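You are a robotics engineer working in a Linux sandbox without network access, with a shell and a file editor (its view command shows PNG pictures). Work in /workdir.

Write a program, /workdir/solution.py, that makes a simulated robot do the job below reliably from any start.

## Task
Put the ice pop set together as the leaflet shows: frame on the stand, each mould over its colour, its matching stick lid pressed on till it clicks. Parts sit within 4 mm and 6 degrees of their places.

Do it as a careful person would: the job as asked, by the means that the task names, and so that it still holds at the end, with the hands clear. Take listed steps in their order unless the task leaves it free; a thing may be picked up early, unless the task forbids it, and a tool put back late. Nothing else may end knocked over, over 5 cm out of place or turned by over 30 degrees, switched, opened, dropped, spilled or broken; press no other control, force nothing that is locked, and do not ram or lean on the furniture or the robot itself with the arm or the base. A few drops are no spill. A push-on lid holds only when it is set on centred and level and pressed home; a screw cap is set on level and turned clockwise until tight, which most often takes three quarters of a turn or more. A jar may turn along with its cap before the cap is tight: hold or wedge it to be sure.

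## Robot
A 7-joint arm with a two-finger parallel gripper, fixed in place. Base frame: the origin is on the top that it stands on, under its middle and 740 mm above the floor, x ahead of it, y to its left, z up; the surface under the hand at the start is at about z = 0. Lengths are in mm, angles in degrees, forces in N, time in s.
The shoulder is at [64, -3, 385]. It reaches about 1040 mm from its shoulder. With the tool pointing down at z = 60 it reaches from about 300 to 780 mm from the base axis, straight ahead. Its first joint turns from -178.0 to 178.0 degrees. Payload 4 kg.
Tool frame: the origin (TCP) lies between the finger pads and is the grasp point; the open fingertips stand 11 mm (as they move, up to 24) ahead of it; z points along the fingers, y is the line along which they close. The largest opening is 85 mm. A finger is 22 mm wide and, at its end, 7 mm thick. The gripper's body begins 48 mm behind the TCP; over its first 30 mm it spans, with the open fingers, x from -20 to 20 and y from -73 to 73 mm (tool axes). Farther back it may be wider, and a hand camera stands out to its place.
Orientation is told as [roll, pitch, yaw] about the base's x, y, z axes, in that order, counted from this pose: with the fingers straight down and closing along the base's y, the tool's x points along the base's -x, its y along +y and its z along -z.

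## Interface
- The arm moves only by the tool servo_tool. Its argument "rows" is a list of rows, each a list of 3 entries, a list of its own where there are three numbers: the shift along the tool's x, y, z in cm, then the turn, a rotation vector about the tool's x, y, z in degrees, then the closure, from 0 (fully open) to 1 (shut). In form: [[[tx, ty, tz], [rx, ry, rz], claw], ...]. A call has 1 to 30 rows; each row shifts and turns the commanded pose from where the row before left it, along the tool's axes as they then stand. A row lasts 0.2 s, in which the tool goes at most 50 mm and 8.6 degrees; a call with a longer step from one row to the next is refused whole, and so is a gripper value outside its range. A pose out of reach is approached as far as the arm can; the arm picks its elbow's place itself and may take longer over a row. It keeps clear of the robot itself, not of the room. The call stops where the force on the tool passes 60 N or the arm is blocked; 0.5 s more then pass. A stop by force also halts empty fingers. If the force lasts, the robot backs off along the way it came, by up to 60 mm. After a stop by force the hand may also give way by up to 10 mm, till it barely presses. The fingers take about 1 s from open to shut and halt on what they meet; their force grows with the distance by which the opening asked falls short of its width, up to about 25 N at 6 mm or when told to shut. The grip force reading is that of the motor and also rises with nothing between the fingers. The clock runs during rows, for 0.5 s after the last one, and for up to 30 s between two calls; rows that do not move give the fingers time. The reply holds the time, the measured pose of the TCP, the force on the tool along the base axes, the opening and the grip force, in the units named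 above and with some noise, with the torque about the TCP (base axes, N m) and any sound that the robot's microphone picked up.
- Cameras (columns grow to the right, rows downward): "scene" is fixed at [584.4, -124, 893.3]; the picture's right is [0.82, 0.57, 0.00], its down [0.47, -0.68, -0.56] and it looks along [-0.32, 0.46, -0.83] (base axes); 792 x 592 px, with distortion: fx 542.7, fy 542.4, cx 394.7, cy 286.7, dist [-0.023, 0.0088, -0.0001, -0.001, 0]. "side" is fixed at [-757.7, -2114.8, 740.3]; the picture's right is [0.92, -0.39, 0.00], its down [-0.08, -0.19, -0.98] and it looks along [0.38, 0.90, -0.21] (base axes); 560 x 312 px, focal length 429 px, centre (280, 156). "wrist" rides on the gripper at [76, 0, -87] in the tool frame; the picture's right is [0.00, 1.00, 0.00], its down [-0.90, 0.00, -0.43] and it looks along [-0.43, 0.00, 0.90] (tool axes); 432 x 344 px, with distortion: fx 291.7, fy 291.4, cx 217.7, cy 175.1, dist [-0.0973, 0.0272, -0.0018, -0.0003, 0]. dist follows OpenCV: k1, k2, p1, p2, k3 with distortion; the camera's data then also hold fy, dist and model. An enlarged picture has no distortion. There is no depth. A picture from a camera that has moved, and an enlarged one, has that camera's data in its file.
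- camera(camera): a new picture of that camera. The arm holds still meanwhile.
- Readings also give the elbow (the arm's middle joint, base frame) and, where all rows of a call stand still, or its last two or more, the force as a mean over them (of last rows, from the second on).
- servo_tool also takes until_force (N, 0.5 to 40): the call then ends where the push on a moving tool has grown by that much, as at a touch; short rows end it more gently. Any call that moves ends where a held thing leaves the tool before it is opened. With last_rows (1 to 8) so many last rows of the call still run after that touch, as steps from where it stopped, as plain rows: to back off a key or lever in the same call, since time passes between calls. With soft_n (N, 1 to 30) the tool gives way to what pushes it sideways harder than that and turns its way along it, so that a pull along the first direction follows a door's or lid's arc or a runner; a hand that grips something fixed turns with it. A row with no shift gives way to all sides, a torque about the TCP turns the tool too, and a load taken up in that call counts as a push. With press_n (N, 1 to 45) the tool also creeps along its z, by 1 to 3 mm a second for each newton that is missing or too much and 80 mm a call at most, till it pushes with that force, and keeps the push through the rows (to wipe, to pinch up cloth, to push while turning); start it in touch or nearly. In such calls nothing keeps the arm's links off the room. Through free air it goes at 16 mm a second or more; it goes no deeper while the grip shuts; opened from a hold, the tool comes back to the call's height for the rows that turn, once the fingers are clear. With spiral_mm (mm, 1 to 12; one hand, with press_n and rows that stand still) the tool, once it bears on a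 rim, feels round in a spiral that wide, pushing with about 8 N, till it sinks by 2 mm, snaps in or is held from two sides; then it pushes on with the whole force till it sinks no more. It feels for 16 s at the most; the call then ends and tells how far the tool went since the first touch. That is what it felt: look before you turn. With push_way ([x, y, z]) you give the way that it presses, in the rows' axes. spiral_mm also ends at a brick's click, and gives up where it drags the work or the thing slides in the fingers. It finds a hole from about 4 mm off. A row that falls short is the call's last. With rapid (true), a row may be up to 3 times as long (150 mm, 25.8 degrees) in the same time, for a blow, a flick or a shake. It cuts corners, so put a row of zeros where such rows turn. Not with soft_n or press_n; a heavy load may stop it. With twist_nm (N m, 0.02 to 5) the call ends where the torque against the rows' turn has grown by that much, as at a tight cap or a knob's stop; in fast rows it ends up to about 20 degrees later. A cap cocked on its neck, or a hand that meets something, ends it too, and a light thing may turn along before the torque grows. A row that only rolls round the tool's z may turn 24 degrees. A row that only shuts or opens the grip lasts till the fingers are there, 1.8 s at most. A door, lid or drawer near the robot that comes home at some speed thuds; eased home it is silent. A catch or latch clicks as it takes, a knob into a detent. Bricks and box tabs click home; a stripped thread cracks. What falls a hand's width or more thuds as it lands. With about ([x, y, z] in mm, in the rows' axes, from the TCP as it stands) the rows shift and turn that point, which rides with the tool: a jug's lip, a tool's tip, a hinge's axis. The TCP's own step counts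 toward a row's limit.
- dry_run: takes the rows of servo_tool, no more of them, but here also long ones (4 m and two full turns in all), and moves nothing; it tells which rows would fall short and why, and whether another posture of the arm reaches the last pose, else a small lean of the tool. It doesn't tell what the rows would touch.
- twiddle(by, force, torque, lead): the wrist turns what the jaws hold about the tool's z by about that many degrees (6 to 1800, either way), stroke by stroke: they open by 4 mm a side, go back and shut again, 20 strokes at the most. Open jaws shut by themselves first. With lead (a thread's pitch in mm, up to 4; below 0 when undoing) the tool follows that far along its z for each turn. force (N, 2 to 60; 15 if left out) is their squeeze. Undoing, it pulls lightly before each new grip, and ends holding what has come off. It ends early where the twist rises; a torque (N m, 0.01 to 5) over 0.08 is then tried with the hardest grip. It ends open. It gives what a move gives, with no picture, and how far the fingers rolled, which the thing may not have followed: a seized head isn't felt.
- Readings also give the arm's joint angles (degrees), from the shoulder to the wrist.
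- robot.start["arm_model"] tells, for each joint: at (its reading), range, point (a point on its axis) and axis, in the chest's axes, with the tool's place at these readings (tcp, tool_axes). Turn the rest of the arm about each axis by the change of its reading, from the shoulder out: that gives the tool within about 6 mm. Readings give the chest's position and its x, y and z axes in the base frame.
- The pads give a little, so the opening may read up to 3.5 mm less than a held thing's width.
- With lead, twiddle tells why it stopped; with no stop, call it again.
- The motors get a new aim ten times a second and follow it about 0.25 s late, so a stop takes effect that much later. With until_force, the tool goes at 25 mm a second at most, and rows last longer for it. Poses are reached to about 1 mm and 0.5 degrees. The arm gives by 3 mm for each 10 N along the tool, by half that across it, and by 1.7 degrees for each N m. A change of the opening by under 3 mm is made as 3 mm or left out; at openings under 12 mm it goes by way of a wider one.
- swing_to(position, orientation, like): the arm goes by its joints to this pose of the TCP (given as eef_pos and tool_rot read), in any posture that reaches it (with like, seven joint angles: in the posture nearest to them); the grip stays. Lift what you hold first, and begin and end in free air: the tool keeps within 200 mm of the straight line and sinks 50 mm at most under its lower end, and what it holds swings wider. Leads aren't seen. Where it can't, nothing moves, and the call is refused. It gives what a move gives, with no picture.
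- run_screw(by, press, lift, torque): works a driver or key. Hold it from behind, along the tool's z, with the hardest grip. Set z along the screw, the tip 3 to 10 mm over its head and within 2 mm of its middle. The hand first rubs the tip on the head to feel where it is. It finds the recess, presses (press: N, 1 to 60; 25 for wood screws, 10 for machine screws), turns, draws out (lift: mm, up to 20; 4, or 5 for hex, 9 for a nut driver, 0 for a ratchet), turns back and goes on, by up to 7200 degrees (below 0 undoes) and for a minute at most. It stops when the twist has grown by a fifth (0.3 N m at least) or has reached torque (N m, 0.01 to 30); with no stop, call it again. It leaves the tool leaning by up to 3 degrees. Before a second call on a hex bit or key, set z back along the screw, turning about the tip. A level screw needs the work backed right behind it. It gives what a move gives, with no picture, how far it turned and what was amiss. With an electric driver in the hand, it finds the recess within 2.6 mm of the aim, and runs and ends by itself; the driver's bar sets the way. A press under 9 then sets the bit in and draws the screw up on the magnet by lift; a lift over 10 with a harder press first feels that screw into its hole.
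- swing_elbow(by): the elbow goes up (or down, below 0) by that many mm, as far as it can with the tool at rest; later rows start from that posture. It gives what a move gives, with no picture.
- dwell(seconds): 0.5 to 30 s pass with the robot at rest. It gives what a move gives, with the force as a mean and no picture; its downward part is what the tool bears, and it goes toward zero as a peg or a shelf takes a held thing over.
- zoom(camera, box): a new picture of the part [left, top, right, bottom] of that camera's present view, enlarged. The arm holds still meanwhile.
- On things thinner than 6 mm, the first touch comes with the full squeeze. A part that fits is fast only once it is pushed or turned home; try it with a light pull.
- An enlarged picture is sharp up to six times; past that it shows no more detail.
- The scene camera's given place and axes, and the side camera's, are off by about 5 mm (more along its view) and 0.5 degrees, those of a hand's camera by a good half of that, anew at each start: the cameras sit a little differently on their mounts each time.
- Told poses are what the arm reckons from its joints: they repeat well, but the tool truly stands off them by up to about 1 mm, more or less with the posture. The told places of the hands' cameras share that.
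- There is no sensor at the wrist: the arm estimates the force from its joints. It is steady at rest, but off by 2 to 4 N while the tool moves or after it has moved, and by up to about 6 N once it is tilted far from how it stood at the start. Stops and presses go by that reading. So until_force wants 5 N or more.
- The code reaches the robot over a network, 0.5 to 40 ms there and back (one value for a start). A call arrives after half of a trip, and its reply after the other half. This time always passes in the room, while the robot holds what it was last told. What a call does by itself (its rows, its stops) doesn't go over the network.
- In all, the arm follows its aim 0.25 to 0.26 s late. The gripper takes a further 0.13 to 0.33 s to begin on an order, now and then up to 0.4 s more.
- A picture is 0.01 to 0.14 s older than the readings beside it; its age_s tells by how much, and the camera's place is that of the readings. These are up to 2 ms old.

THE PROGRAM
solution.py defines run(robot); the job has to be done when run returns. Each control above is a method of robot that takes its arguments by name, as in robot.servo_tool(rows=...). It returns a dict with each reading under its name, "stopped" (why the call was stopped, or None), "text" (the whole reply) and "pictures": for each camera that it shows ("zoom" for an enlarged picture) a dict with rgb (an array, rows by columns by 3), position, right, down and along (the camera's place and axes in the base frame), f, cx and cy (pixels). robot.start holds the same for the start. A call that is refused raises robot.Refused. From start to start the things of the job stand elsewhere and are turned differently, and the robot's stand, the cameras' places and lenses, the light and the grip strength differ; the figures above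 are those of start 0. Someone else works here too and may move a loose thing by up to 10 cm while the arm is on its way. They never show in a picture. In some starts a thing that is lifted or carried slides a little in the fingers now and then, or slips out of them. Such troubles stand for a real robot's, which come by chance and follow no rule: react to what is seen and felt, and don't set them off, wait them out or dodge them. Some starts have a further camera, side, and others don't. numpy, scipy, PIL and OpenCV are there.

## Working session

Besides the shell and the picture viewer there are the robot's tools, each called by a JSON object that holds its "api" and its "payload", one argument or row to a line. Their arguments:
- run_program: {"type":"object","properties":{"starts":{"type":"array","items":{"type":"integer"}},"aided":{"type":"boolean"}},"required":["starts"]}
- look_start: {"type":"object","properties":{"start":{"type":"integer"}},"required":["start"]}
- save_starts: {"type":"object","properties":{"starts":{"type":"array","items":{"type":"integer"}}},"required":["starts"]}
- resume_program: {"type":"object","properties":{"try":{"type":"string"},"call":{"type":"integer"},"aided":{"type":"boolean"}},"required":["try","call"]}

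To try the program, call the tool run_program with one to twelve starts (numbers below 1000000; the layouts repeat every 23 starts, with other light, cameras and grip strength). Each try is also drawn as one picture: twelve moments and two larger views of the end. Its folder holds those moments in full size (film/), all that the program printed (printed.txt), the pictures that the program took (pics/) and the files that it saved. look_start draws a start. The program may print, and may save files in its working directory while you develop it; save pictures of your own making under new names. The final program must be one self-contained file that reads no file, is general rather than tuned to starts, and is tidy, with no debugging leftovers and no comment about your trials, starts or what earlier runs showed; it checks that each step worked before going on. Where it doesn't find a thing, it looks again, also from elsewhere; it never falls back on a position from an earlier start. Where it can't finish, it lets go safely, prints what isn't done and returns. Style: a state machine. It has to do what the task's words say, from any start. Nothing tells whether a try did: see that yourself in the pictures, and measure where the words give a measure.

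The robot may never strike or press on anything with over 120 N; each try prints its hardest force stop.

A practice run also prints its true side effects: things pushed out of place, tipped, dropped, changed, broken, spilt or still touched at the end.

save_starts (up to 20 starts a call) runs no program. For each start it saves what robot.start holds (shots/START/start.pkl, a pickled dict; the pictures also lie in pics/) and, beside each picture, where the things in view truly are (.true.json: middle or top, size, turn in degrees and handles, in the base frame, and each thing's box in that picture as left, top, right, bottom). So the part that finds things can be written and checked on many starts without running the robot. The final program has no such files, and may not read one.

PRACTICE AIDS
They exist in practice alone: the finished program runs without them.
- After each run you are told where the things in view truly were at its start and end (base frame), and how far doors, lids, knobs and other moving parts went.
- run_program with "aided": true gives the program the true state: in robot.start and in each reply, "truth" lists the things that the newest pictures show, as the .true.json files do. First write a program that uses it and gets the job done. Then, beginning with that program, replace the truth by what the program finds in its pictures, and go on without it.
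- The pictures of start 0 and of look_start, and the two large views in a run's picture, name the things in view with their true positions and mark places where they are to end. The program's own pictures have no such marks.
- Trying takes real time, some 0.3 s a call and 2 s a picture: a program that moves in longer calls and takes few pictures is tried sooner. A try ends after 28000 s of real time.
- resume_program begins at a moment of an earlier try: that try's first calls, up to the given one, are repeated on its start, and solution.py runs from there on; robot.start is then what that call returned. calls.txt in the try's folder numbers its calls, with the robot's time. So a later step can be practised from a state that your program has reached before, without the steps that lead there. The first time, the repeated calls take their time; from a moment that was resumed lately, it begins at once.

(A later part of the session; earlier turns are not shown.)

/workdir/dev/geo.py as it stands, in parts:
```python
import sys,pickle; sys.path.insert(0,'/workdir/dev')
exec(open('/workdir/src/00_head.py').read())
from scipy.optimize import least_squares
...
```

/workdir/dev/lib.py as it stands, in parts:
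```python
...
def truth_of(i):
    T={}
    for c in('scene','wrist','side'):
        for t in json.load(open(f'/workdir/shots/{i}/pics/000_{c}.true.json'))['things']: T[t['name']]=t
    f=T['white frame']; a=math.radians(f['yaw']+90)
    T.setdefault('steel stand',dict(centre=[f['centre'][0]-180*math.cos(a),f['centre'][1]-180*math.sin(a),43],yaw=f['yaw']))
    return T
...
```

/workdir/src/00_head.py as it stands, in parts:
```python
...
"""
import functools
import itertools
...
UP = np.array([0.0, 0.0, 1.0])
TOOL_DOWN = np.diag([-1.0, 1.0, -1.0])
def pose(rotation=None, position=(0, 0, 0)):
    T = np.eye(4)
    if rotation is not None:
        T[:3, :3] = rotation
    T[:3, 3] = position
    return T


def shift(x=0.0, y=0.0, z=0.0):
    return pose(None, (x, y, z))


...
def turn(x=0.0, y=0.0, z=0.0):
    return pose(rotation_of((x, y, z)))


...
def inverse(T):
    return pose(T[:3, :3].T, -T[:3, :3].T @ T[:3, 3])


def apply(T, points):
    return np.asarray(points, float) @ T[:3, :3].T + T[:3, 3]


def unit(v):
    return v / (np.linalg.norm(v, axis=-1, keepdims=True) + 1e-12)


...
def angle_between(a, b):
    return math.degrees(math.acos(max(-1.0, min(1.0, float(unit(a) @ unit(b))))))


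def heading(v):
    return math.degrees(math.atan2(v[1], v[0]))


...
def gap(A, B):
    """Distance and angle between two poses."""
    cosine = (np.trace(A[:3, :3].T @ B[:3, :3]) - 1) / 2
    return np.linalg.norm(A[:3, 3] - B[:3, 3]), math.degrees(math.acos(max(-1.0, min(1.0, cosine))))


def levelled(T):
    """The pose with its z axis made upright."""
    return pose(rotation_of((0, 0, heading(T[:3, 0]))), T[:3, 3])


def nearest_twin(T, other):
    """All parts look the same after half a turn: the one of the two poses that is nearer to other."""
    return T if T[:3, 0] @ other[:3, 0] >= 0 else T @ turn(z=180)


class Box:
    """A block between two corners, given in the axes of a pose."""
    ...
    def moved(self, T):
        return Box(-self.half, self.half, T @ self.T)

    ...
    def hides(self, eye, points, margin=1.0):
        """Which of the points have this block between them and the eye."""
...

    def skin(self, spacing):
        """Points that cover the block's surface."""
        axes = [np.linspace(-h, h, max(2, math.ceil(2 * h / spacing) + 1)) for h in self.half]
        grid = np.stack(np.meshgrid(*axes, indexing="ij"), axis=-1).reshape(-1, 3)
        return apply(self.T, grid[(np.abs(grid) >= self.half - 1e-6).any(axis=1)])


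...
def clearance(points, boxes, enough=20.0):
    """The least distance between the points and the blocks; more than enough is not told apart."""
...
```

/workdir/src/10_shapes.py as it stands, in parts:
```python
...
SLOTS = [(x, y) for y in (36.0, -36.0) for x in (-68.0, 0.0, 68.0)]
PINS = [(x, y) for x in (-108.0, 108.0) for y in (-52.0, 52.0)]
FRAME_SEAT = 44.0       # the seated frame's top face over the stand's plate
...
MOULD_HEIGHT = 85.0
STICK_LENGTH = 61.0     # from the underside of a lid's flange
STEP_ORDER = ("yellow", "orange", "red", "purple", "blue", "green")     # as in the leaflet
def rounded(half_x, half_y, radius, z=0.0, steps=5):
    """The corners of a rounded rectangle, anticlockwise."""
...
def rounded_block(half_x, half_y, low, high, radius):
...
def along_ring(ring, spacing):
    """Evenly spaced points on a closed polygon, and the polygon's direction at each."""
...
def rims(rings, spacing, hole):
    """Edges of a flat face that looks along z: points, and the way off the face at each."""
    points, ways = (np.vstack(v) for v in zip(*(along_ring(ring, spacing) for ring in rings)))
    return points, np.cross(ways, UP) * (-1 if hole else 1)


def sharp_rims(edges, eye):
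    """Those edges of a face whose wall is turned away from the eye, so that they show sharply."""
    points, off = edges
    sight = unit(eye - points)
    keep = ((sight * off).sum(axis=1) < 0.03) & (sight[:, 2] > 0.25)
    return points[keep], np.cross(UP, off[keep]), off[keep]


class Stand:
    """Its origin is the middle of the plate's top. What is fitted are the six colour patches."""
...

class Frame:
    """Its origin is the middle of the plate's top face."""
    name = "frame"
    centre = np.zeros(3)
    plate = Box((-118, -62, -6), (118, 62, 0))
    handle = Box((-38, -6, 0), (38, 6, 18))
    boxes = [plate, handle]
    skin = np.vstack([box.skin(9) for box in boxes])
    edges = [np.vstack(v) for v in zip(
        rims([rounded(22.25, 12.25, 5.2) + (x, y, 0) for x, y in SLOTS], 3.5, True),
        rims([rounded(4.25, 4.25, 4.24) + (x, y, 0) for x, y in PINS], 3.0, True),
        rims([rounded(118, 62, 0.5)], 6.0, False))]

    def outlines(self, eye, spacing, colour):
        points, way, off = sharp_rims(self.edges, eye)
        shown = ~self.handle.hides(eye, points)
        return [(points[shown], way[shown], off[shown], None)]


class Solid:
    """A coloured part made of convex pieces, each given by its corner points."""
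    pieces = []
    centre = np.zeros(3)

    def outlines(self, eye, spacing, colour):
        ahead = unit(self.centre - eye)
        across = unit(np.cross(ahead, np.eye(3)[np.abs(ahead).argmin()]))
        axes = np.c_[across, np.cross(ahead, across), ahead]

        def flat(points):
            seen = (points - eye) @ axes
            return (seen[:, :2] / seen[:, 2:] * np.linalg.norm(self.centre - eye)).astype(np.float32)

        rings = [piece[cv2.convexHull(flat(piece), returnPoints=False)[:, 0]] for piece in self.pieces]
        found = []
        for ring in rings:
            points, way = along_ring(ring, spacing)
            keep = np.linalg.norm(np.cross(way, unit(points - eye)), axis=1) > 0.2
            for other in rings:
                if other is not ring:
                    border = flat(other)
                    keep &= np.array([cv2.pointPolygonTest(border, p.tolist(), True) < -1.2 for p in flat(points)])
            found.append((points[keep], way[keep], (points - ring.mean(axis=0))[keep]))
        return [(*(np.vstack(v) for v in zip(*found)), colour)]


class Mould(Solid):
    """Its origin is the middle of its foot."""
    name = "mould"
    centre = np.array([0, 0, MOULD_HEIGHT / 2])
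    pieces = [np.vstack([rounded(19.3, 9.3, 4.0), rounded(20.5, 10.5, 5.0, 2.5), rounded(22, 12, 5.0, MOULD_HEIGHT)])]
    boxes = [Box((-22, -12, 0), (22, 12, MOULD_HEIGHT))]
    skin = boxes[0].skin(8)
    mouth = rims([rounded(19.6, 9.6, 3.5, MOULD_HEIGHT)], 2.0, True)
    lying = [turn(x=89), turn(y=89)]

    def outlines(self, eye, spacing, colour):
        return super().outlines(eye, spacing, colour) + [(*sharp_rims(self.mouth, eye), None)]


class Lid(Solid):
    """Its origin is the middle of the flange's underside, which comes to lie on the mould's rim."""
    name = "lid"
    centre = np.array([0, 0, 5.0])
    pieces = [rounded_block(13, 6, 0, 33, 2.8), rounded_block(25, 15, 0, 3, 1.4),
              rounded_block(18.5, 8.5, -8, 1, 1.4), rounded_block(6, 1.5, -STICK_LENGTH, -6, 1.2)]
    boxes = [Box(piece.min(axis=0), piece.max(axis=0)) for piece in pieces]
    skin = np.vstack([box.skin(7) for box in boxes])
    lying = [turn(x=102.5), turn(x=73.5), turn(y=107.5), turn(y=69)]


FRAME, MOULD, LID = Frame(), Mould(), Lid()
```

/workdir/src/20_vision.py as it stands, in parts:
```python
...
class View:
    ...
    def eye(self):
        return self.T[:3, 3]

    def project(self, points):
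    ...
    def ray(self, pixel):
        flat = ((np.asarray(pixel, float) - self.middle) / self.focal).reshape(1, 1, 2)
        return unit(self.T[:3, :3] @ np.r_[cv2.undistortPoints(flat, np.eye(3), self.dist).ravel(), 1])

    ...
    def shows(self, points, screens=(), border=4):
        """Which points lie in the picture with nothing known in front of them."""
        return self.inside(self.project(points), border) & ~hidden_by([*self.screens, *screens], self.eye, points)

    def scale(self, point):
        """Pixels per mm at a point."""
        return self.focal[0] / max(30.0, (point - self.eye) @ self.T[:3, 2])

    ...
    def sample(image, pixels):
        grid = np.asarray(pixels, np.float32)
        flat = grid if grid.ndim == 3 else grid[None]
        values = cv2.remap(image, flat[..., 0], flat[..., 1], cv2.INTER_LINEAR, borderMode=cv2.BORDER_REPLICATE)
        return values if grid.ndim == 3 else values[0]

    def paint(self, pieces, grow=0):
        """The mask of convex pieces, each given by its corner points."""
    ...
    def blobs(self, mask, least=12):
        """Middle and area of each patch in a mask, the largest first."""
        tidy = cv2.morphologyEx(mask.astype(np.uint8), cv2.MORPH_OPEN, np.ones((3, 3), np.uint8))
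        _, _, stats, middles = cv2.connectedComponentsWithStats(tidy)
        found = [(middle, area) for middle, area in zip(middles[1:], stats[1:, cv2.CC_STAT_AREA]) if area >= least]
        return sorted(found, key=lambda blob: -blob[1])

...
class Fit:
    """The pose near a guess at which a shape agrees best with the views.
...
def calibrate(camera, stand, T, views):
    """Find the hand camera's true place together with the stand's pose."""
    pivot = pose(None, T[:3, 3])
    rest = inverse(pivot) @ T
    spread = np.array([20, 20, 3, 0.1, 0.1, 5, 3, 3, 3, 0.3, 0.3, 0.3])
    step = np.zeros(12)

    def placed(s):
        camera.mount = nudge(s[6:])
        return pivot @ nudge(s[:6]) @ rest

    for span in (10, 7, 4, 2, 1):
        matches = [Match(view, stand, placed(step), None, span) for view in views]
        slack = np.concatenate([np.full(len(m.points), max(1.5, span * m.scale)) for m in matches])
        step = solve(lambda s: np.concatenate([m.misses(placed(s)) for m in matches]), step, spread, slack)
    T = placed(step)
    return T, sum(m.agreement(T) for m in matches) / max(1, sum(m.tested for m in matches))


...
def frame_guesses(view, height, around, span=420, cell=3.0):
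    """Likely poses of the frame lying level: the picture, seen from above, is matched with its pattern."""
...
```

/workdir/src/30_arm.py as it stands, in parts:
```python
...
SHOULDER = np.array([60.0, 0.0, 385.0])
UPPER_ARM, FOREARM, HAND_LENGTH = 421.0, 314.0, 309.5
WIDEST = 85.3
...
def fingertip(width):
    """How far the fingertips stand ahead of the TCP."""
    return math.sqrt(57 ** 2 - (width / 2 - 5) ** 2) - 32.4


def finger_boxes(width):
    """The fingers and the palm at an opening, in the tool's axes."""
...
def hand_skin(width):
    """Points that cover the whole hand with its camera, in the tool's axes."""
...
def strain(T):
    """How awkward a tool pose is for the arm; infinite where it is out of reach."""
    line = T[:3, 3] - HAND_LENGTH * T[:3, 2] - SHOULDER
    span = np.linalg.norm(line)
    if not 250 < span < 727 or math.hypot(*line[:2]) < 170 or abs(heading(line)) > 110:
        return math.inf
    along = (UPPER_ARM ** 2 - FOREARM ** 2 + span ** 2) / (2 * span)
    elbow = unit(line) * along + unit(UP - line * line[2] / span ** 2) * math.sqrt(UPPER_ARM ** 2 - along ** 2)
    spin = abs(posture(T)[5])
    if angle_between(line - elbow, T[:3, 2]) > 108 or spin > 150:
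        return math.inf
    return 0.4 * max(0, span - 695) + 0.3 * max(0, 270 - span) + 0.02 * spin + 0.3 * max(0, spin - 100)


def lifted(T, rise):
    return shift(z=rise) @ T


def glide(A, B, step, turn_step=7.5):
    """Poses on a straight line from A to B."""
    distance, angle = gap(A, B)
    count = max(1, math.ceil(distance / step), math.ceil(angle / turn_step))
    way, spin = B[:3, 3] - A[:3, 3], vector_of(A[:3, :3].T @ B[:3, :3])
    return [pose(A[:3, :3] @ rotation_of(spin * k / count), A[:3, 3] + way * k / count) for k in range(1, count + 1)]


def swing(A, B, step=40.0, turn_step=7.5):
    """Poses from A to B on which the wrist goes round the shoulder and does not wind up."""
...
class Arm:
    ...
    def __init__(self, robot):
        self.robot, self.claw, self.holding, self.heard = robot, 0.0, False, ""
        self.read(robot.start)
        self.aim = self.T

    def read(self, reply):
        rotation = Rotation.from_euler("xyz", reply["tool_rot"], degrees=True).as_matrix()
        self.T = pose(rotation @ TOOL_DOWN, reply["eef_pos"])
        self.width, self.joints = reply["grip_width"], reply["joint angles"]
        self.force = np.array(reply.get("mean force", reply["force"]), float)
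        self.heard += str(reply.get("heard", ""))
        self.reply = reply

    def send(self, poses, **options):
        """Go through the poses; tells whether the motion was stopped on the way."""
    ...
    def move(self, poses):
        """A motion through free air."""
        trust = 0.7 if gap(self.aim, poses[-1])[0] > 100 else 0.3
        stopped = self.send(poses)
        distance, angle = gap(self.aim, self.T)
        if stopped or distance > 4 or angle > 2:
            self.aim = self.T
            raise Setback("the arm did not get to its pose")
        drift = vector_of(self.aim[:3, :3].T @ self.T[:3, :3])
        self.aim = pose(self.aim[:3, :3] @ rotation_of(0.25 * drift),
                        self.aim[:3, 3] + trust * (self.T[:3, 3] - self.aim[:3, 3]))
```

```bash
cd /workdir; python - <<'E'
import re
s=open('src/10_shapes.py').read()
a=s.index('class Frame:'); 
s=s[:a]+'''class Leaflet:
    """The leaning card. Its origin is the middle of its front edge; x points to its back."""
    centre = np.zeros(3)
    corners = np.array([[0, 210, 0], [0, -210, 0], [185, -210, 265], [185, 210, 265]], float)
    face = turn(y=-heading((185, 265)))
    boxes = [Box((0, -212, -12), (325, 212, 2), face), Box((0, -212, 0), (195, 212, 4)),
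             Box((100, -212, 0), (195, 212, 140)), Box((170, -212, 0), (195, 212, 265))]

    def outlines(self, eye, spacing, colour):
        points, way = along_ring(self.corners, 8.0)
        return [(points, way, np.cross(self.face[:3, 2], way) * -1, None)]


# A part's holds are the ways to take it: the turn of the jaws from its thin side, the width there,
# the height, and a cost. Its rests are the attitudes in which it can lie. entry is how far above
# its place it is clear of what receives it.

class Frame:
    """Its origin is the middle of the plate's top face."""
    name, entry = "frame", 12.0
    centre = np.zeros(3)
    handle = Box((-38, -6, 0), (38, 6, 18))
    boxes = ([Box((-118, a, -6), (118, b, 0)) for a, b in ((-62, -48), (-24, 24), (48, 62))]
             + [Box((a, -62, -6), (b, 62, 0)) for a, b in ((-118, -90), (-46, -22), (22, 46), (90, 118))] + [handle])
    skin = np.vstack([Box((-118, -62, -6), (118, 62, 0)).skin(9), handle.skin(9)])
    edges = [np.vstack(v) for v in zip(
        rims([rounded(22.25, 12.25, 5.2) + (x, y, 0) for x, y in SLOTS], 3.5, True),
        rims([rounded(4.25, 4.25, 4.24) + (x, y, 0) for x, y in PINS], 3.0, True),
        rims([rounded(118, 62, 0.5)], 6.0, False))]
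    holds = [(0, 12, 13.0, 0)]
    rests = [np.eye(4)]

    def outlines(self, eye, spacing, colour):
        points, way, off = sharp_rims(self.edges, eye)
        shown = ~self.handle.hides(eye, points)
        return [(points[shown], way[shown], off[shown], None)]


'''+s[s.index('class Solid:'):s.index('class Mould(')]+'''class Mould(Solid):
    """Its origin is the middle of its foot."""
    name, entry = "mould", FRAME_SEAT
    centre = np.array([0, 0, MOULD_HEIGHT / 2])
    pieces = [np.vstack([rounded(18.7, 8.7, 4.5), rounded(20.5, 10.5, 5.5, 2.8), rounded(22, 12, 5.8, MOULD_HEIGHT)])]
    boxes = [Box((-22, -12, 0), (22, 12, MOULD_HEIGHT))]
    skin = boxes[0].skin(8)
    mouth = rims([rounded(19.4, 9.5, 4.5, MOULD_HEIGHT)], 2.0, True)
    holds = [(0, 24, 72.5, 0), (90, 44, 72.5, 14), (0, 23, 45, 30), (90, 43, 45, 30), (0, 22, 20, 36), (90, 42, 20, 36)]
    rests = [np.eye(4), turn(x=89), turn(y=89), turn(x=180)]

    def outlines(self, eye, spacing, colour):
        return super().outlines(eye, spacing, colour) + [(*sharp_rims(self.mouth, eye), None)]


class Lid(Solid):
    """Its origin is the middle of the flange's underside, which comes to lie on the mould's rim."""
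    name, entry = "lid", STICK_LENGTH
    centre = np.array([0, 0, 5.0])
    pieces = [rounded_block(13, 6, 0, 33, 2.8), rounded_block(25, 15, -0.5, 3, 1.2),
              rounded_block(18.3, 8.3, -8, 1, 1.4), rounded_block(6, 1.5, -STICK_LENGTH, -6, 1.2)]
    boxes = [Box(piece.min(axis=0), piece.max(axis=0)) for piece in pieces]
    skin = np.vstack([box.skin(7) for box in boxes])
    holds = [(0, 12, 16.0, 0), (90, 26, 16.0, 12), (0, 12, 24.0, 20), (90, 26, 24.0, 26), (90, 50, 2.0, 45), (0, 30, 2.0, 45)]
    rests = [np.eye(4), turn(x=102.5), turn(x=73.5), turn(y=107.5), turn(y=69)]


LEAFLET, FRAME, MOULD, LID = Leaflet(), Frame(), Mould(), Lid()

'''
open('src/10_shapes.py','w').write(s)
s=open('src/00_head.py').read()
s=s.replace('''    def skin(self, spacing):''','''    def corners(self):
        return apply(self.T, np.array(list(itertools.product((-1, 1), repeat=3))) * self.half)

    def skin(self, spacing):''')
open('src/00_head.py','w').write(s)
s=open('src/20_vision.py').read()
s=s.replace("spread = np.array([20, 20, 3, 0.1, 0.1, 5,","spread = np.array([20, 20, 1, 0.1, 0.1, 5,")
s+='''
def find_leaflet(view, around):
    """The leaflet's pose, sought along the edge of the board."""
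    fits = [Fit(LEAFLET, around @ shift(y=y), [view], None, (10, 12, 0.1, 0.1, 0.1, 2), 14) for y in range(-140, 141, 14)]
    return max(fits, key=lambda fit: fit.points)


class Stain:
    """Where a view shows a colour that none of the known convex pieces accounts for."""

    def __init__(self, view, colour, known):
        self.view = view
        self.open = 1 - view.paint(known + [box.corners() for box in view.screens], 2)
        self.mask = view.masks[colour].astype(np.uint8) * self.open
        self.blobs = view.blobs(self.mask)[:5]

    def compare(self, shape, poses):
        """For each pose: how well its silhouette overlaps the stain, and the step in pixels onto it."""
        centre = apply(poses[0], shape.centre)
        middle, reach = self.view.project(centre), 75 * self.view.scale(centre)
        low = np.clip(middle - reach, 0, self.view.size - 2).astype(int)
        high = np.clip(middle + reach, low + 2, self.view.size).astype(int)
        mask, free = (image[low[1]:high[1], low[0]:high[0]] for image in (self.mask, self.open))
        stain = cv2.moments(mask, True)
        outlines = [np.round((self.view.project(np.array([apply(T, piece) for T in poses])) - low) * 8).astype(np.int32)
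                    for piece in shape.pieces]
        overlaps, steps = np.zeros(len(poses)), np.zeros((len(poses), 2))
        for k in range(len(poses)):
            drawn = np.zeros(mask.shape, np.uint8)
            for corners in outlines:
                cv2.fillConvexPoly(drawn, cv2.convexHull(corners[k]), 1, shift=3)
            drawn &= free
            moments = cv2.moments(drawn, True)
            if min(moments["m00"], stain["m00"]) > 10:
                overlaps[k] = cv2.countNonZero(drawn & mask) / cv2.countNonZero(drawn | mask)
                steps[k] = [stain[m] / stain["m00"] - moments[m] / moments["m00"] for m in ("m10", "m01")]
        return overlaps, steps


def meeting_points(stains):
    """Places where the rays of two views' blobs meet, those of the largest blobs first."""
    found = []
    for one, other in itertools.combinations(stains, 2):
        for (pixel_a, area_a), (pixel_b, area_b) in itertools.product(one.blobs, other.blobs):
            a, b = one.view.ray(pixel_a), other.view.ray(pixel_b)
            if angle_between(a, b) > 10:
                s, t = np.linalg.lstsq(np.c_[a, -b], other.view.eye - one.view.eye, rcond=None)[0]
                p, q = one.view.eye + s * a, other.view.eye + t * b
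                area = min(area_a / one.view.scale(p) ** 2, area_b / other.view.scale(q) ** 2)
                if np.linalg.norm(p - q) < 25 and -25 < p[2] < 170 and 150 < area < 7000:
                    found.append((area / (10 + np.linalg.norm(p - q)), (p + q) / 2))
    distinct = []
    for _, point in sorted(found, key=lambda meeting: -meeting[0]):
        if all(np.linalg.norm(point - other) > 30 for other in distinct):
            distinct.append(point)
    return distinct[:3]


def silhouette_guesses(shape, stains, centre, attitudes):
    """The few attitudes about a place whose silhouettes suit the stains best."""
    stains = [stain for stain in stains if stain.view.shows(centre[None])[0]] or stains
    poses = [shift(*centre) @ A @ shift(*-shape.centre) for A in attitudes]
    slopes = np.vstack([(stain.view.project(centre + np.eye(3)) - stain.view.project(centre)).T for stain in stains])
    for _ in range(2):
        overlaps, steps = zip(*(stain.compare(shape, poses) for stain in stains))
        moves = np.hstack(steps) @ np.linalg.pinv(slopes, rcond=0.05).T
        poses = [shift(*np.clip(move, -20, 20)) @ T for move, T in zip(moves, poses)]
    distinct = []
    for k in np.argsort(-np.mean(overlaps, axis=0))[:20]:
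        if all(min(gap(poses[k], twin)[1] for twin in (T, T @ turn(z=180))) > 25 for T in distinct):
            distinct.append(poses[k])
    return distinct[:5]

'''
open('src/20_vision.py','w').write(s)
s=open('src/30_arm.py').read()
s=s.replace("spin > 150","spin > 135")
s+='''    def feel_down(self, target, force=7.0):
        """Go to a pose, but stop at a touch; tells whether there was one."""
        return self.send(glide(self.aim, target, 5.0), until_force=force)

    def feel_around(self, force, radius):
        """Bear down and feel round for a hole."""
        way = (self.aim[:3, :3].T @ -UP).tolist()
        self.send([self.aim] * 2, press_n=force, spiral_mm=radius, push_way=way)
        self.aim = self.T

    def open(self, width):
        self.claw = float(np.clip(1 - width / WIDEST, 0, 1))
        if abs(self.width - width) > 2:
            self.send([self.aim])

    def close(self):
        self.claw = 1.0
        self.send([self.aim])

    def screens(self):
        return [box.moved(self.T) for box in finger_boxes(self.width)]

'''
s=s.replace('''(self.T[:3, 3] - self.aim[:3, 3]))

    def feel_down''','''(self.T[:3, 3] - self.aim[:3, 3]))

    def feel_down''').replace("self.claw, self.holding, self.heard = robot, 0.0, False, \"\"","self.claw, self.heard = robot, 0.0, \"\"")
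open('src/30_arm.py','w').write(s)
E
cat > src/40_world.py <<'E'

# ------------------------------------------------------------------------------ what is where

BOARD_TOP = 14.0
STAND_TOP = 22.0
HIGHEST_PART = 118.0    # of a loose part that is not yet on the stand
EXACT = (4, 4, 0.3, 0.2, 0.2, 4)        # spreads for a fit: a part that can only slide and turn
LOOSE = (8, 8, 8, 10, 10, 10)           # a part that may lie in any way


class Part:
    """A loose part. T is its pose, or None while it has to be looked for; last is where it last was."""

    def __init__(self, shape, colour=None):
        self.shape, self.colour = shape, colour
        self.name = f"{colour} {shape.name}" if colour else shape.name
        self.T = self.last = None
        self.done, self.setbacks = False, 0

    def lose(self):
        if self.T is not None:
            self.T, self.last = None, self.T

    def boxes(self):
        return [] if self.T is None else [box.moved(self.T) for box in self.shape.boxes]

    def middle(self):
        return apply(self.last if self.T is None else self.T, self.shape.centre)


class World:
    """The table with the board, its fittings, the stand and the parts.

    The board's pose has its origin on the table, x towards the leaflet and y towards the moulds.
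    """

    def __init__(self):
        self.stand = self.stand_pose = self.board = self.leaflet = None
        self.fittings = [Box((-2000, -2000, -50), (2000, 2000, 0)), Box((-130, -190, 0), (135, 190, 105)),
                         Box((-10, -70, 0), (130, 70, 450))]
        self.frame = Part(FRAME)
        self.moulds = {colour: Part(MOULD, colour) for colour in STEP_ORDER}
        self.lids = {colour: Part(LID, colour) for colour in STEP_ORDER}
        self.parts = [self.frame, *self.moulds.values(), *self.lids.values()]

    def lay_out(self):
        """The board and what is fixed to it, from the stand, whose orange patch is on the leaflet's side."""
        across = self.stand_pose[:3, 1] * np.sign(self.stand.slots["orange"][1])
        self.board = shift(*self.stand_pose[:2, 3]) @ turn(z=heading(across)) @ shift(x=75)
        blocks = [((-180, -410, 0), (180, 410, BOARD_TOP)), ((-92, -362, 0), (132, -193, 72))]
        blocks += [((45, y - 5, 0), (165, y + 5, 22)) for y in (-34, 34)]
        blocks += [((x - 17, y - 27, 0), (x + 17, y + 27, 32)) for x in (-55, 20, 95) for y in (235, 320)]
        self.fittings += [Box(low, high, self.board) for low, high in blocks]

    def floor(self, point):
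        x, y, _ = np.abs(apply(inverse(self.board), point))
        return BOARD_TOP if x < 180 and y < 410 else 0.0

    def obstacles(self, *without):
        boxes = list(self.fittings)
        if self.stand is not None:
            boxes += [box.moved(self.stand_pose) for box in (Stand.plate, *Stand.posts, *Stand.pins)]
        if self.leaflet is not None:
            boxes += [box.moved(self.leaflet) for box in LEAFLET.boxes]
        elif self.board is not None:
            boxes += [box.moved(self.board @ shift(x=195, y=y)) for box in LEAFLET.boxes for y in (-100, 100)]
        return boxes + [box for part in self.parts if part not in without for box in part.boxes()]

    def patch(self, colour):
        x, y = self.stand.slots[colour]
        return Box((x - 26, y - 16, -1), (x + 26, y + 16, 0), self.stand_pose)

    def kin(self, part):
        """Blocks for the other things of a part's colour."""
        if part.colour is None:
            return []
        others = [other for other in self.parts if other.colour == part.colour and other is not part]
        return [self.patch(part.colour)] + [box for other in others for box in other.boxes()]

    def stain(self, part, view):
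        known = [box.corners() for box in self.kin(part)]
        if self.leaflet is not None:
            known.append(apply(self.leaflet, LEAFLET.corners))
        return Stain(view, part.colour, known)

    def goal(self, part):
        """A part's place, on the part that receives it."""
        if part is self.frame:
            return self.stand_pose @ shift(z=FRAME_SEAT)
        if part.shape is LID:
            return self.moulds[part.colour].T @ shift(z=MOULD_HEIGHT)
        T = nearest_twin(levelled(self.frame.T), self.stand_pose) @ shift(*self.stand.slots[part.colour])
        T[2, 3] = self.stand_pose[2, 3]
        return T

    def fit(self, part, guess, views, spread, reach=6.0, axes=None):
        return Fit(part.shape, guess, views, part.colour, spread, reach, axes, self.obstacles(part), self.kin(part))

    def settle(self, part, fit, views):
        """The fit made exact, where the part evidently rests in one of its steady attitudes."""
        centre = apply(fit.T, part.shape.centre)
        for rest, twin in itertools.product(part.shape.rests, (np.eye(4), turn(z=180))):
            up = fit.T[:3, :3] @ (rest @ twin)[2, :3]
            if angle_between(up, UP) < 8:
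                T = shift(*centre) @ turn(*unit(np.cross(up, UP)) * angle_between(up, UP)) @ shift(*-centre) @ fit.T
                corners = np.vstack(part.shape.pieces) if part.colour else part.shape.skin
                lowest = apply(T, corners)[:, 2].min()
                levels = [self.floor(centre), STAND_TOP, STAND_TOP + FRAME_SEAT - 6]
                level = min(levels if part.shape is not LID or T[2, 2] < 0.9 else [19.0], key=lambda z: abs(z - lowest))
                if abs(level - lowest) < 6:
                    settled = self.fit(part, lifted(T, level - lowest), views, EXACT, 4)
                    if settled.points > 0.85 * fit.points:
                        return settled
        return fit

    def recognise(self, part, views, anyhow=False):
        """Find a part in views from different sides; anyhow allows for any attitude."""
        if part is self.frame:
            guesses = [T for z in ((28, 66, 46) if anyhow else (28,)) for T in frame_guesses(views[0], z, self.board[:3, 3])]
            fits = [self.fit(part, T, views, LOOSE, 12) for T in guesses]
            fits = [self.fit(part, fit.T, views, LOOSE) for fit in sorted(fits, key=lambda fit: -fit.points)[:3]]
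        else:
            attitudes = [turn(z=yaw) @ rest for rest in part.shape.rests
                         for yaw in range(0, 180 if abs(rest[2, 2]) > 0.9 else 360, 15)]
            if anyhow:
                attitudes += [pose(R) for R in Rotation.random(700, rng=0).as_matrix()]
            stains = [self.stain(part, view) for view in views]
            guesses = [T for centre in meeting_points(stains) for T in silhouette_guesses(part.shape, stains, centre, attitudes)]
            fits = [self.fit(part, T, views, LOOSE, 8) for T in guesses + ([] if part.last is None else [part.last])]
            if fits and part.shape is MOULD:
                T = max(fits, key=lambda fit: fit.points * fit.support).T
                fits = [self.fit(part, guess, views, LOOSE, 4) for guess in (T, T @ shift(z=MOULD_HEIGHT) @ turn(x=180))]
        fits = [self.settle(part, fit, views) for fit in sorted(fits, key=lambda fit: -fit.points * fit.support)[:2]]
        best = max(fits, key=lambda fit: fit.points * fit.support, default=None)
        if best is not None and best.support > 0.62 and best.seen > 0.4:
            part.T = best.T
        return part.T is not None

    def notice_changes(self, view, held=None):
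        """Give up the pose of each coloured part that a view should show but does not."""
        for part in self.parts:
            if part.colour and part.T is not None and part is not held:
                box = part.shape.boxes[0]
                points = Box(-0.6 * box.half, 0.6 * box.half, part.T @ box.T).skin(8)
                shown = view.shows(points, self.obstacles(part))
                if shown.mean() > 0.5 and view.sample(view.masks[part.colour], view.project(points[shown])).mean() < 0.4:
                    part.lose()

E
cat > src/50_plan.py <<'E'

# ------------------------------------------------------------------------------------ planning

HOVER = 45.0            # the hand stops this far above a grip to look again
RELEASE_GAP = 9         # by this much the jaws open to let go


@dataclasses.dataclass(eq=False)
class Grip:
    """T is the tool's pose in the part's axes; firm grips are fit for the last step of a part."""
    T: np.ndarray
    width: int
    cost: float
    firm: bool


@dataclasses.dataclass
class Move:
    """One carry: take with the tool at pick, jaws first at opening; set the part down at target."""
    grip: Grip
    pick: np.ndarray
    opening: int
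    target: np.ndarray
    final: bool
    cost: float


@functools.cache
def grips(shape):
    """All grips on a shape, with the tool leaning about the line along which the jaws close."""
    found = []
    leans = (0, 8, 16, 24, 32, 40, 50, 60, 75, 90, 105, 120, 135, 145, 160, 180) if shape is not FRAME else (0, 8, 16)
    for (across, width, height, cost), lean, depth in itertools.product(shape.holds, leans, (11.5, 9, 6.5, 4, 1.5)):
        for side, flip in itertools.product({lean, -lean}, (0, 180)):
            T = turn(z=across + flip) @ shift(z=height) @ turn(y=side) @ pose(TOOL_DOWN) @ shift(z=depth - fingertip(width))
            if clearance(apply(T, hand_skin(width + 6)), shape.boxes, 2) > 1.2:
                firm = cost < 15 and lean <= 32 and depth > 5
                found.append(Grip(T, width, cost + 0.6 * min(lean, 60) + 0.1 * lean + 2.5 * (11.5 - depth), firm))
    return sorted(found, key=lambda grip: grip.cost)


def route(A, B, skin, obstacles, margin=14.0):
    """The lowest way from A to B, as three legs (up, across, down), or None."""
    heights = sorted((A[2, 3], B[2, 3]))
    for height in [heights[0], *np.arange(heights[0] + 16, heights[1], 24), *np.arange(heights[1], 520, 16)]:
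        top_a, top_b = (lifted(T, max(0.0, height - T[2, 3])) for T in (A, B))
        if min(clearance(apply(T, skin), obstacles, margin) for T in (top_a, top_b)) < margin:
            continue
        way = swing(top_a, top_b, 16, 4)
        spans = [np.linalg.norm(T[:3, 3] - HAND_LENGTH * T[:3, 2] - SHOULDER) for T in [top_a, *way]]
        if max(spans) > 731:
            return None
        if min(spans) > 246 and clearance(np.vstack([apply(T, skin) for T in way]), obstacles, margin) >= margin:
            legs = [(A, top_a, glide), (top_a, top_b, swing), (top_b, B, glide)]
            return [path(start, end, 40) for start, end, path in legs if max(gap(start, end)) > 0.05]
    return None


def loaded_skin(shape, grip_pose, width):
    return np.vstack([hand_skin(width), apply(inverse(grip_pose), shape.skin)])


class Planner:
    """Finds the next carry for one part."""

    def __init__(self, world, part):
        self.world, self.part = world, part
        self.obstacles = world.obstacles(part)
        self.loose = [box for other in world.parts if other is not part and other.colour for box in other.boxes()]
        self.goal = world.goal(part)

    def effort(self, T, width, opening, rise):
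        """The cost of coming down from rise to T and working the jaws there; infinite if it cannot be done."""
        if T[2, 2] > -0.25 or abs(T[2, 1]) > 0.6:
            return math.inf
        cost = strain(T) + strain(lifted(T, rise)) + 0.5 * max(0.0, angle_between(T[:3, 2], -UP) - 50)
        if cost == math.inf:
            return cost
        points = np.vstack([apply(T, hand_skin(width))]
                           + [apply(lifted(T, z), hand_skin(opening)) for z in (0, 12, 28, 50, rise)])
        if clearance(points, self.obstacles, 2) < 1.5:
            return math.inf
        return cost + 3 * (8 - clearance(points, self.loose, 8))

    def picks(self, P, skews):
        """The ways to take the part at P: cost, grip, tool pose and opening. With a skew, closing turns the part."""
        found = []
        for grip, skew in itertools.product(grips(self.part.shape), skews):
            if len(found) >= 60:
                break
            T = P @ grip.T
            touch = apply(T, (0, 0, 15))
            T = shift(*touch) @ turn(z=skew) @ shift(*-touch) @ T
            for spare, penalty in ((22, 0), (14, 5), (9, 14)) if skew == 0 else ((36, abs(skew)),):
                opening = min(84, grip.width + spare)
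                cost = self.effort(T, grip.width, opening, 90)
                if cost < math.inf:
                    found.append((cost + grip.cost + penalty, grip, T, opening))
                    break
        return found

    def best(self, picks, targets, final, promising=lambda target: True):
        """The cheapest move with one of the picks to one of the targets, which come with their costs."""
        best = None
        rise = self.part.shape.entry + 25
        for (cost, grip, pick, opening), (extra, target) in sorted(itertools.product(picks, targets),
                                                                   key=lambda pair: pair[0][0] + pair[1][0]):
            if best is not None and cost + extra > best.cost - 8:
                break
            place = target @ grip.T
            cost += extra + self.effort(place, grip.width, grip.width + RELEASE_GAP, rise)
            if cost < (math.inf if best is None else best.cost) and promising(target):
                skin = loaded_skin(self.part.shape, grip.T, grip.width)
                if route(pick, lifted(place, rise - 12), skin, self.obstacles):
                    best = Move(grip, pick, opening, target, final, cost)
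        return best

    @functools.cached_property
    def spots(self):
        """Free places on the board, with their costs."""
        board, found = self.world.board, []
        things = [box for box in self.obstacles if box.corners()[:, 2].max() > BOARD_TOP + 1]
        for x, y in itertools.product(range(-135, 136, 15), range(-360, 361, 15)):
            point = apply(board, (x, y, BOARD_TOP))
            room = clearance(point[None] + (0, 0, 6), things, 75)
            if room > 38:
                away = abs(np.linalg.norm(point[:2] - SHOULDER[:2]) - 500)
                found.append((75 - room + 0.04 * away + 0.02 * np.linalg.norm(point - self.part.middle()), point))
        distinct = []
        for cost, point in sorted(found, key=lambda spot: spot[0]):
            if all(np.linalg.norm(point - other) > 50 for _, other in distinct):
                distinct.append((cost, point))
        return distinct[:5]

    def set_downs(self, rest):
        """Poses in which the part can be left on the board in a steady attitude, with their costs."""
        shape, found = self.part.shape, []
        corners = apply(rest, np.vstack(shape.pieces))
        base = shift(*-(corners.min(axis=0) + corners.max(axis=0))[:2] / 2, -corners[:, 2].min()) @ rest
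        for (cost, point), yaw in itertools.product(self.spots, range(0, 360, 30)):
            T = shift(*point) @ turn(z=yaw + heading(self.world.board[:3, 0])) @ base
            if clearance(apply(lifted(T, 6), shape.skin), self.obstacles, 5) > 3:
                found.append((cost, T))
        return found

    def onwards(self, picks):
        """A move to the part's place or, failing that, one that stands it upright for a firm grip."""
        twins = [(0, self.goal), (0, self.goal @ turn(z=180))]
        move = self.best([pick for pick in picks if pick[1].firm], twins, True)
        if move is None and self.part.shape is MOULD:
            move = self.best(picks, self.set_downs(np.eye(4)), False, self.finishable)
        if move is None and self.part.shape is LID:
            move = self.best(picks, [(0, lifted(T, 7)) for _, T in twins], False)
        return move

    def finishable(self, P):
        return any(self.effort(P @ grip.T, grip.width, grip.width + 22, 90) < 15
                   for grip in grips(self.part.shape) if grip.cost == 0)

    def next_move(self):
        """Onwards if that can be done; else the part is laid down where it can be taken better."""
        known = {}

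        def promising(P):
            if id(P) not in known:
                known[id(P)] = self.onwards(self.picks(P, (0,))) is not None
            return known[id(P)]

        for skews in ((0,), (-12, 12, -24, 24)):
            picks = self.picks(self.part.T, skews)
            move = self.onwards(picks) if skews == (0,) else None
            if move is None and picks and self.part.colour:
                lying = [target for rest in self.part.shape.rests if abs(rest[2, 2]) < 0.9 for target in self.set_downs(rest)]
                move = self.best(picks, lying, False, promising)
            if move is not None:
                return move
        return None

E
sed -i 's/^import functools$/import dataclasses\nimport functools/' src/00_head.py
cat > dev/t2.py <<'E'
exec(open('/workdir/dev/lib.py').read())
def true_world(i):
    tr=truth_of(i); w=World(); st=tr['steel stand']
    w.stand=Stand({'red':(-68,36),'orange':(0,36),'yellow':(68,36),'green':(-68,-36),'blue':(0,-36),'purple':(68,-36)})
    w.stand_pose=shift(*st['centre'][:2],22)@turn(z=st['yaw']); w.lay_out()
    if 'leaflet' in tr: l=tr['leaflet']; w.leaflet=shift(*l['centre'][:2])@turn(z=l['yaw']+90)@shift(x=-96.5)
    else: w.leaflet=w.board@shift(x=205)
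    w.frame.T=w.board@shift(105,0,28)@turn(z=90)
    for c,(v,u) in dict(blue=(-55,-235),yellow=(20,-235),orange=(95,-235),red=(-55,-320),purple=(20,-320),green=(95,-320)).items():
        w.lids[c].T=w.board@shift(v,u,80)@turn(z=90)
        t=tr[c+' pop mould']
        if t['tilt']<5: w.moulds[c].T=shift(*t['centre'][:2],14)@turn(z=t['yaw'])
        else:
            out=np.array(t['centre'])-w.board[:3,3]
            o=[shift(*t['centre'][:2],t['centre'][2]+.5)@turn(z=t['yaw']+k)@(turn(x=89) if t['centre'][2]<15 else turn(y=89))@shift(z=-42.5) for k in((0,180))]
            w.moulds[c].T=max(o,key=lambda T:T[:3,2]@out)
    return w
if __name__=='__main__':
  for i in map(int,sys.argv[1:]):
    w=true_world(i); out=[]
    for p in w.parts:
        for k in range(5):
            t=time.time(); m=Planner(w,p).next_move()
            if m is None: out.append(f'{p.name}: NONE {np.round(p.middle())} {time.time()-t:.0f}s'); p.T=w.goal(p); break
            g=m.grip
            if g.cost>0 or time.time()-t>2: out.append(f"{p.name}: w{g.width} lean{angle_between(g.T[:3,2],-UP):.0f} tilt{angle_between(m.pick[:3,2],-UP):.0f} c{m.cost:.0f} {'' if m.final else '->'+str(np.round(apply(inverse(w.board),m.target[:3,3])))} {time.time()-t:.0f}s")
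            p.T=m.target
            if m.final: break
    print(i,' | '.join(out),flush=True)
E
time python dev/t2.py 0 1 2 6 8
```

```text
0 yellow mould: w24 lean8 tilt8 c10  0s | red mould: w24 lean16 tilt16 c15  0s | purple mould: w24 lean8 tilt8 c20  0s | blue mould: w24 lean24 tilt24 c22  0s | green mould: w44 lean135 tilt46 c106 ->[ 38. 141.  25.] 2s | green mould: w44 lean60 tilt29 c86 ->[ 75. 120.  14.] 1s | red lid: w26 lean8 tilt8 c33  0s
1 red mould: w42 lean105 tilt16 c105 ->[ 38. 141.  25.] 2s | red mould: w44 lean50 tilt39 c76 ->[ 75. 120.  14.] 1s | purple mould: w24 lean8 tilt8 c9  0s | purple lid: w12 lean8 tilt8 c23  0s | blue lid: w26 lean8 tilt8 c33  0s
2 yellow mould: w24 lean16 tilt16 c20  0s | red mould: w44 lean32 tilt32 c48  0s | blue mould: w24 lean24 tilt24 c18  0s | green mould: w24 lean8 tilt8 c8  0s | red lid: w12 lean24 tilt24 c42  0s | blue lid: w12 lean8 tilt8 c25  0s
6 red mould: w24 lean8 tilt8 c8  0s | blue mould: w44 lean145 tilt56 c145 ->[75. 77. 25.] 2s | blue mould: w42 lean75 tilt14 c129 ->[-135.  195.   14.] 1s | green mould: w24 lean32 tilt32 c23  0s | red lid: w12 lean8 tilt8 c27  0s
8 yellow mould: w24 lean8 tilt8 c11  0s | red mould: w42 lean105 tilt16 c112 ->[ 38. 141.  25.] 2s | red mould: w44 lean60 tilt29 c85 ->[ 75. 120.  14.] 1s | purple mould: w24 lean8 tilt8 c10  0s | blue mould: w24 lean105 tilt16 c57 ->[ 32. 120.  35.] 1s | blue mould: w24 lean60 tilt29 c52 ->[ 75. 120.  14.] 1s | purple lid: w12 lean8 tilt8 c23  0s | blue lid: w26 lean8 tilt8 c33  0s
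real	0m25.552s
user	0m25.138s
sys	0m0.186s
```

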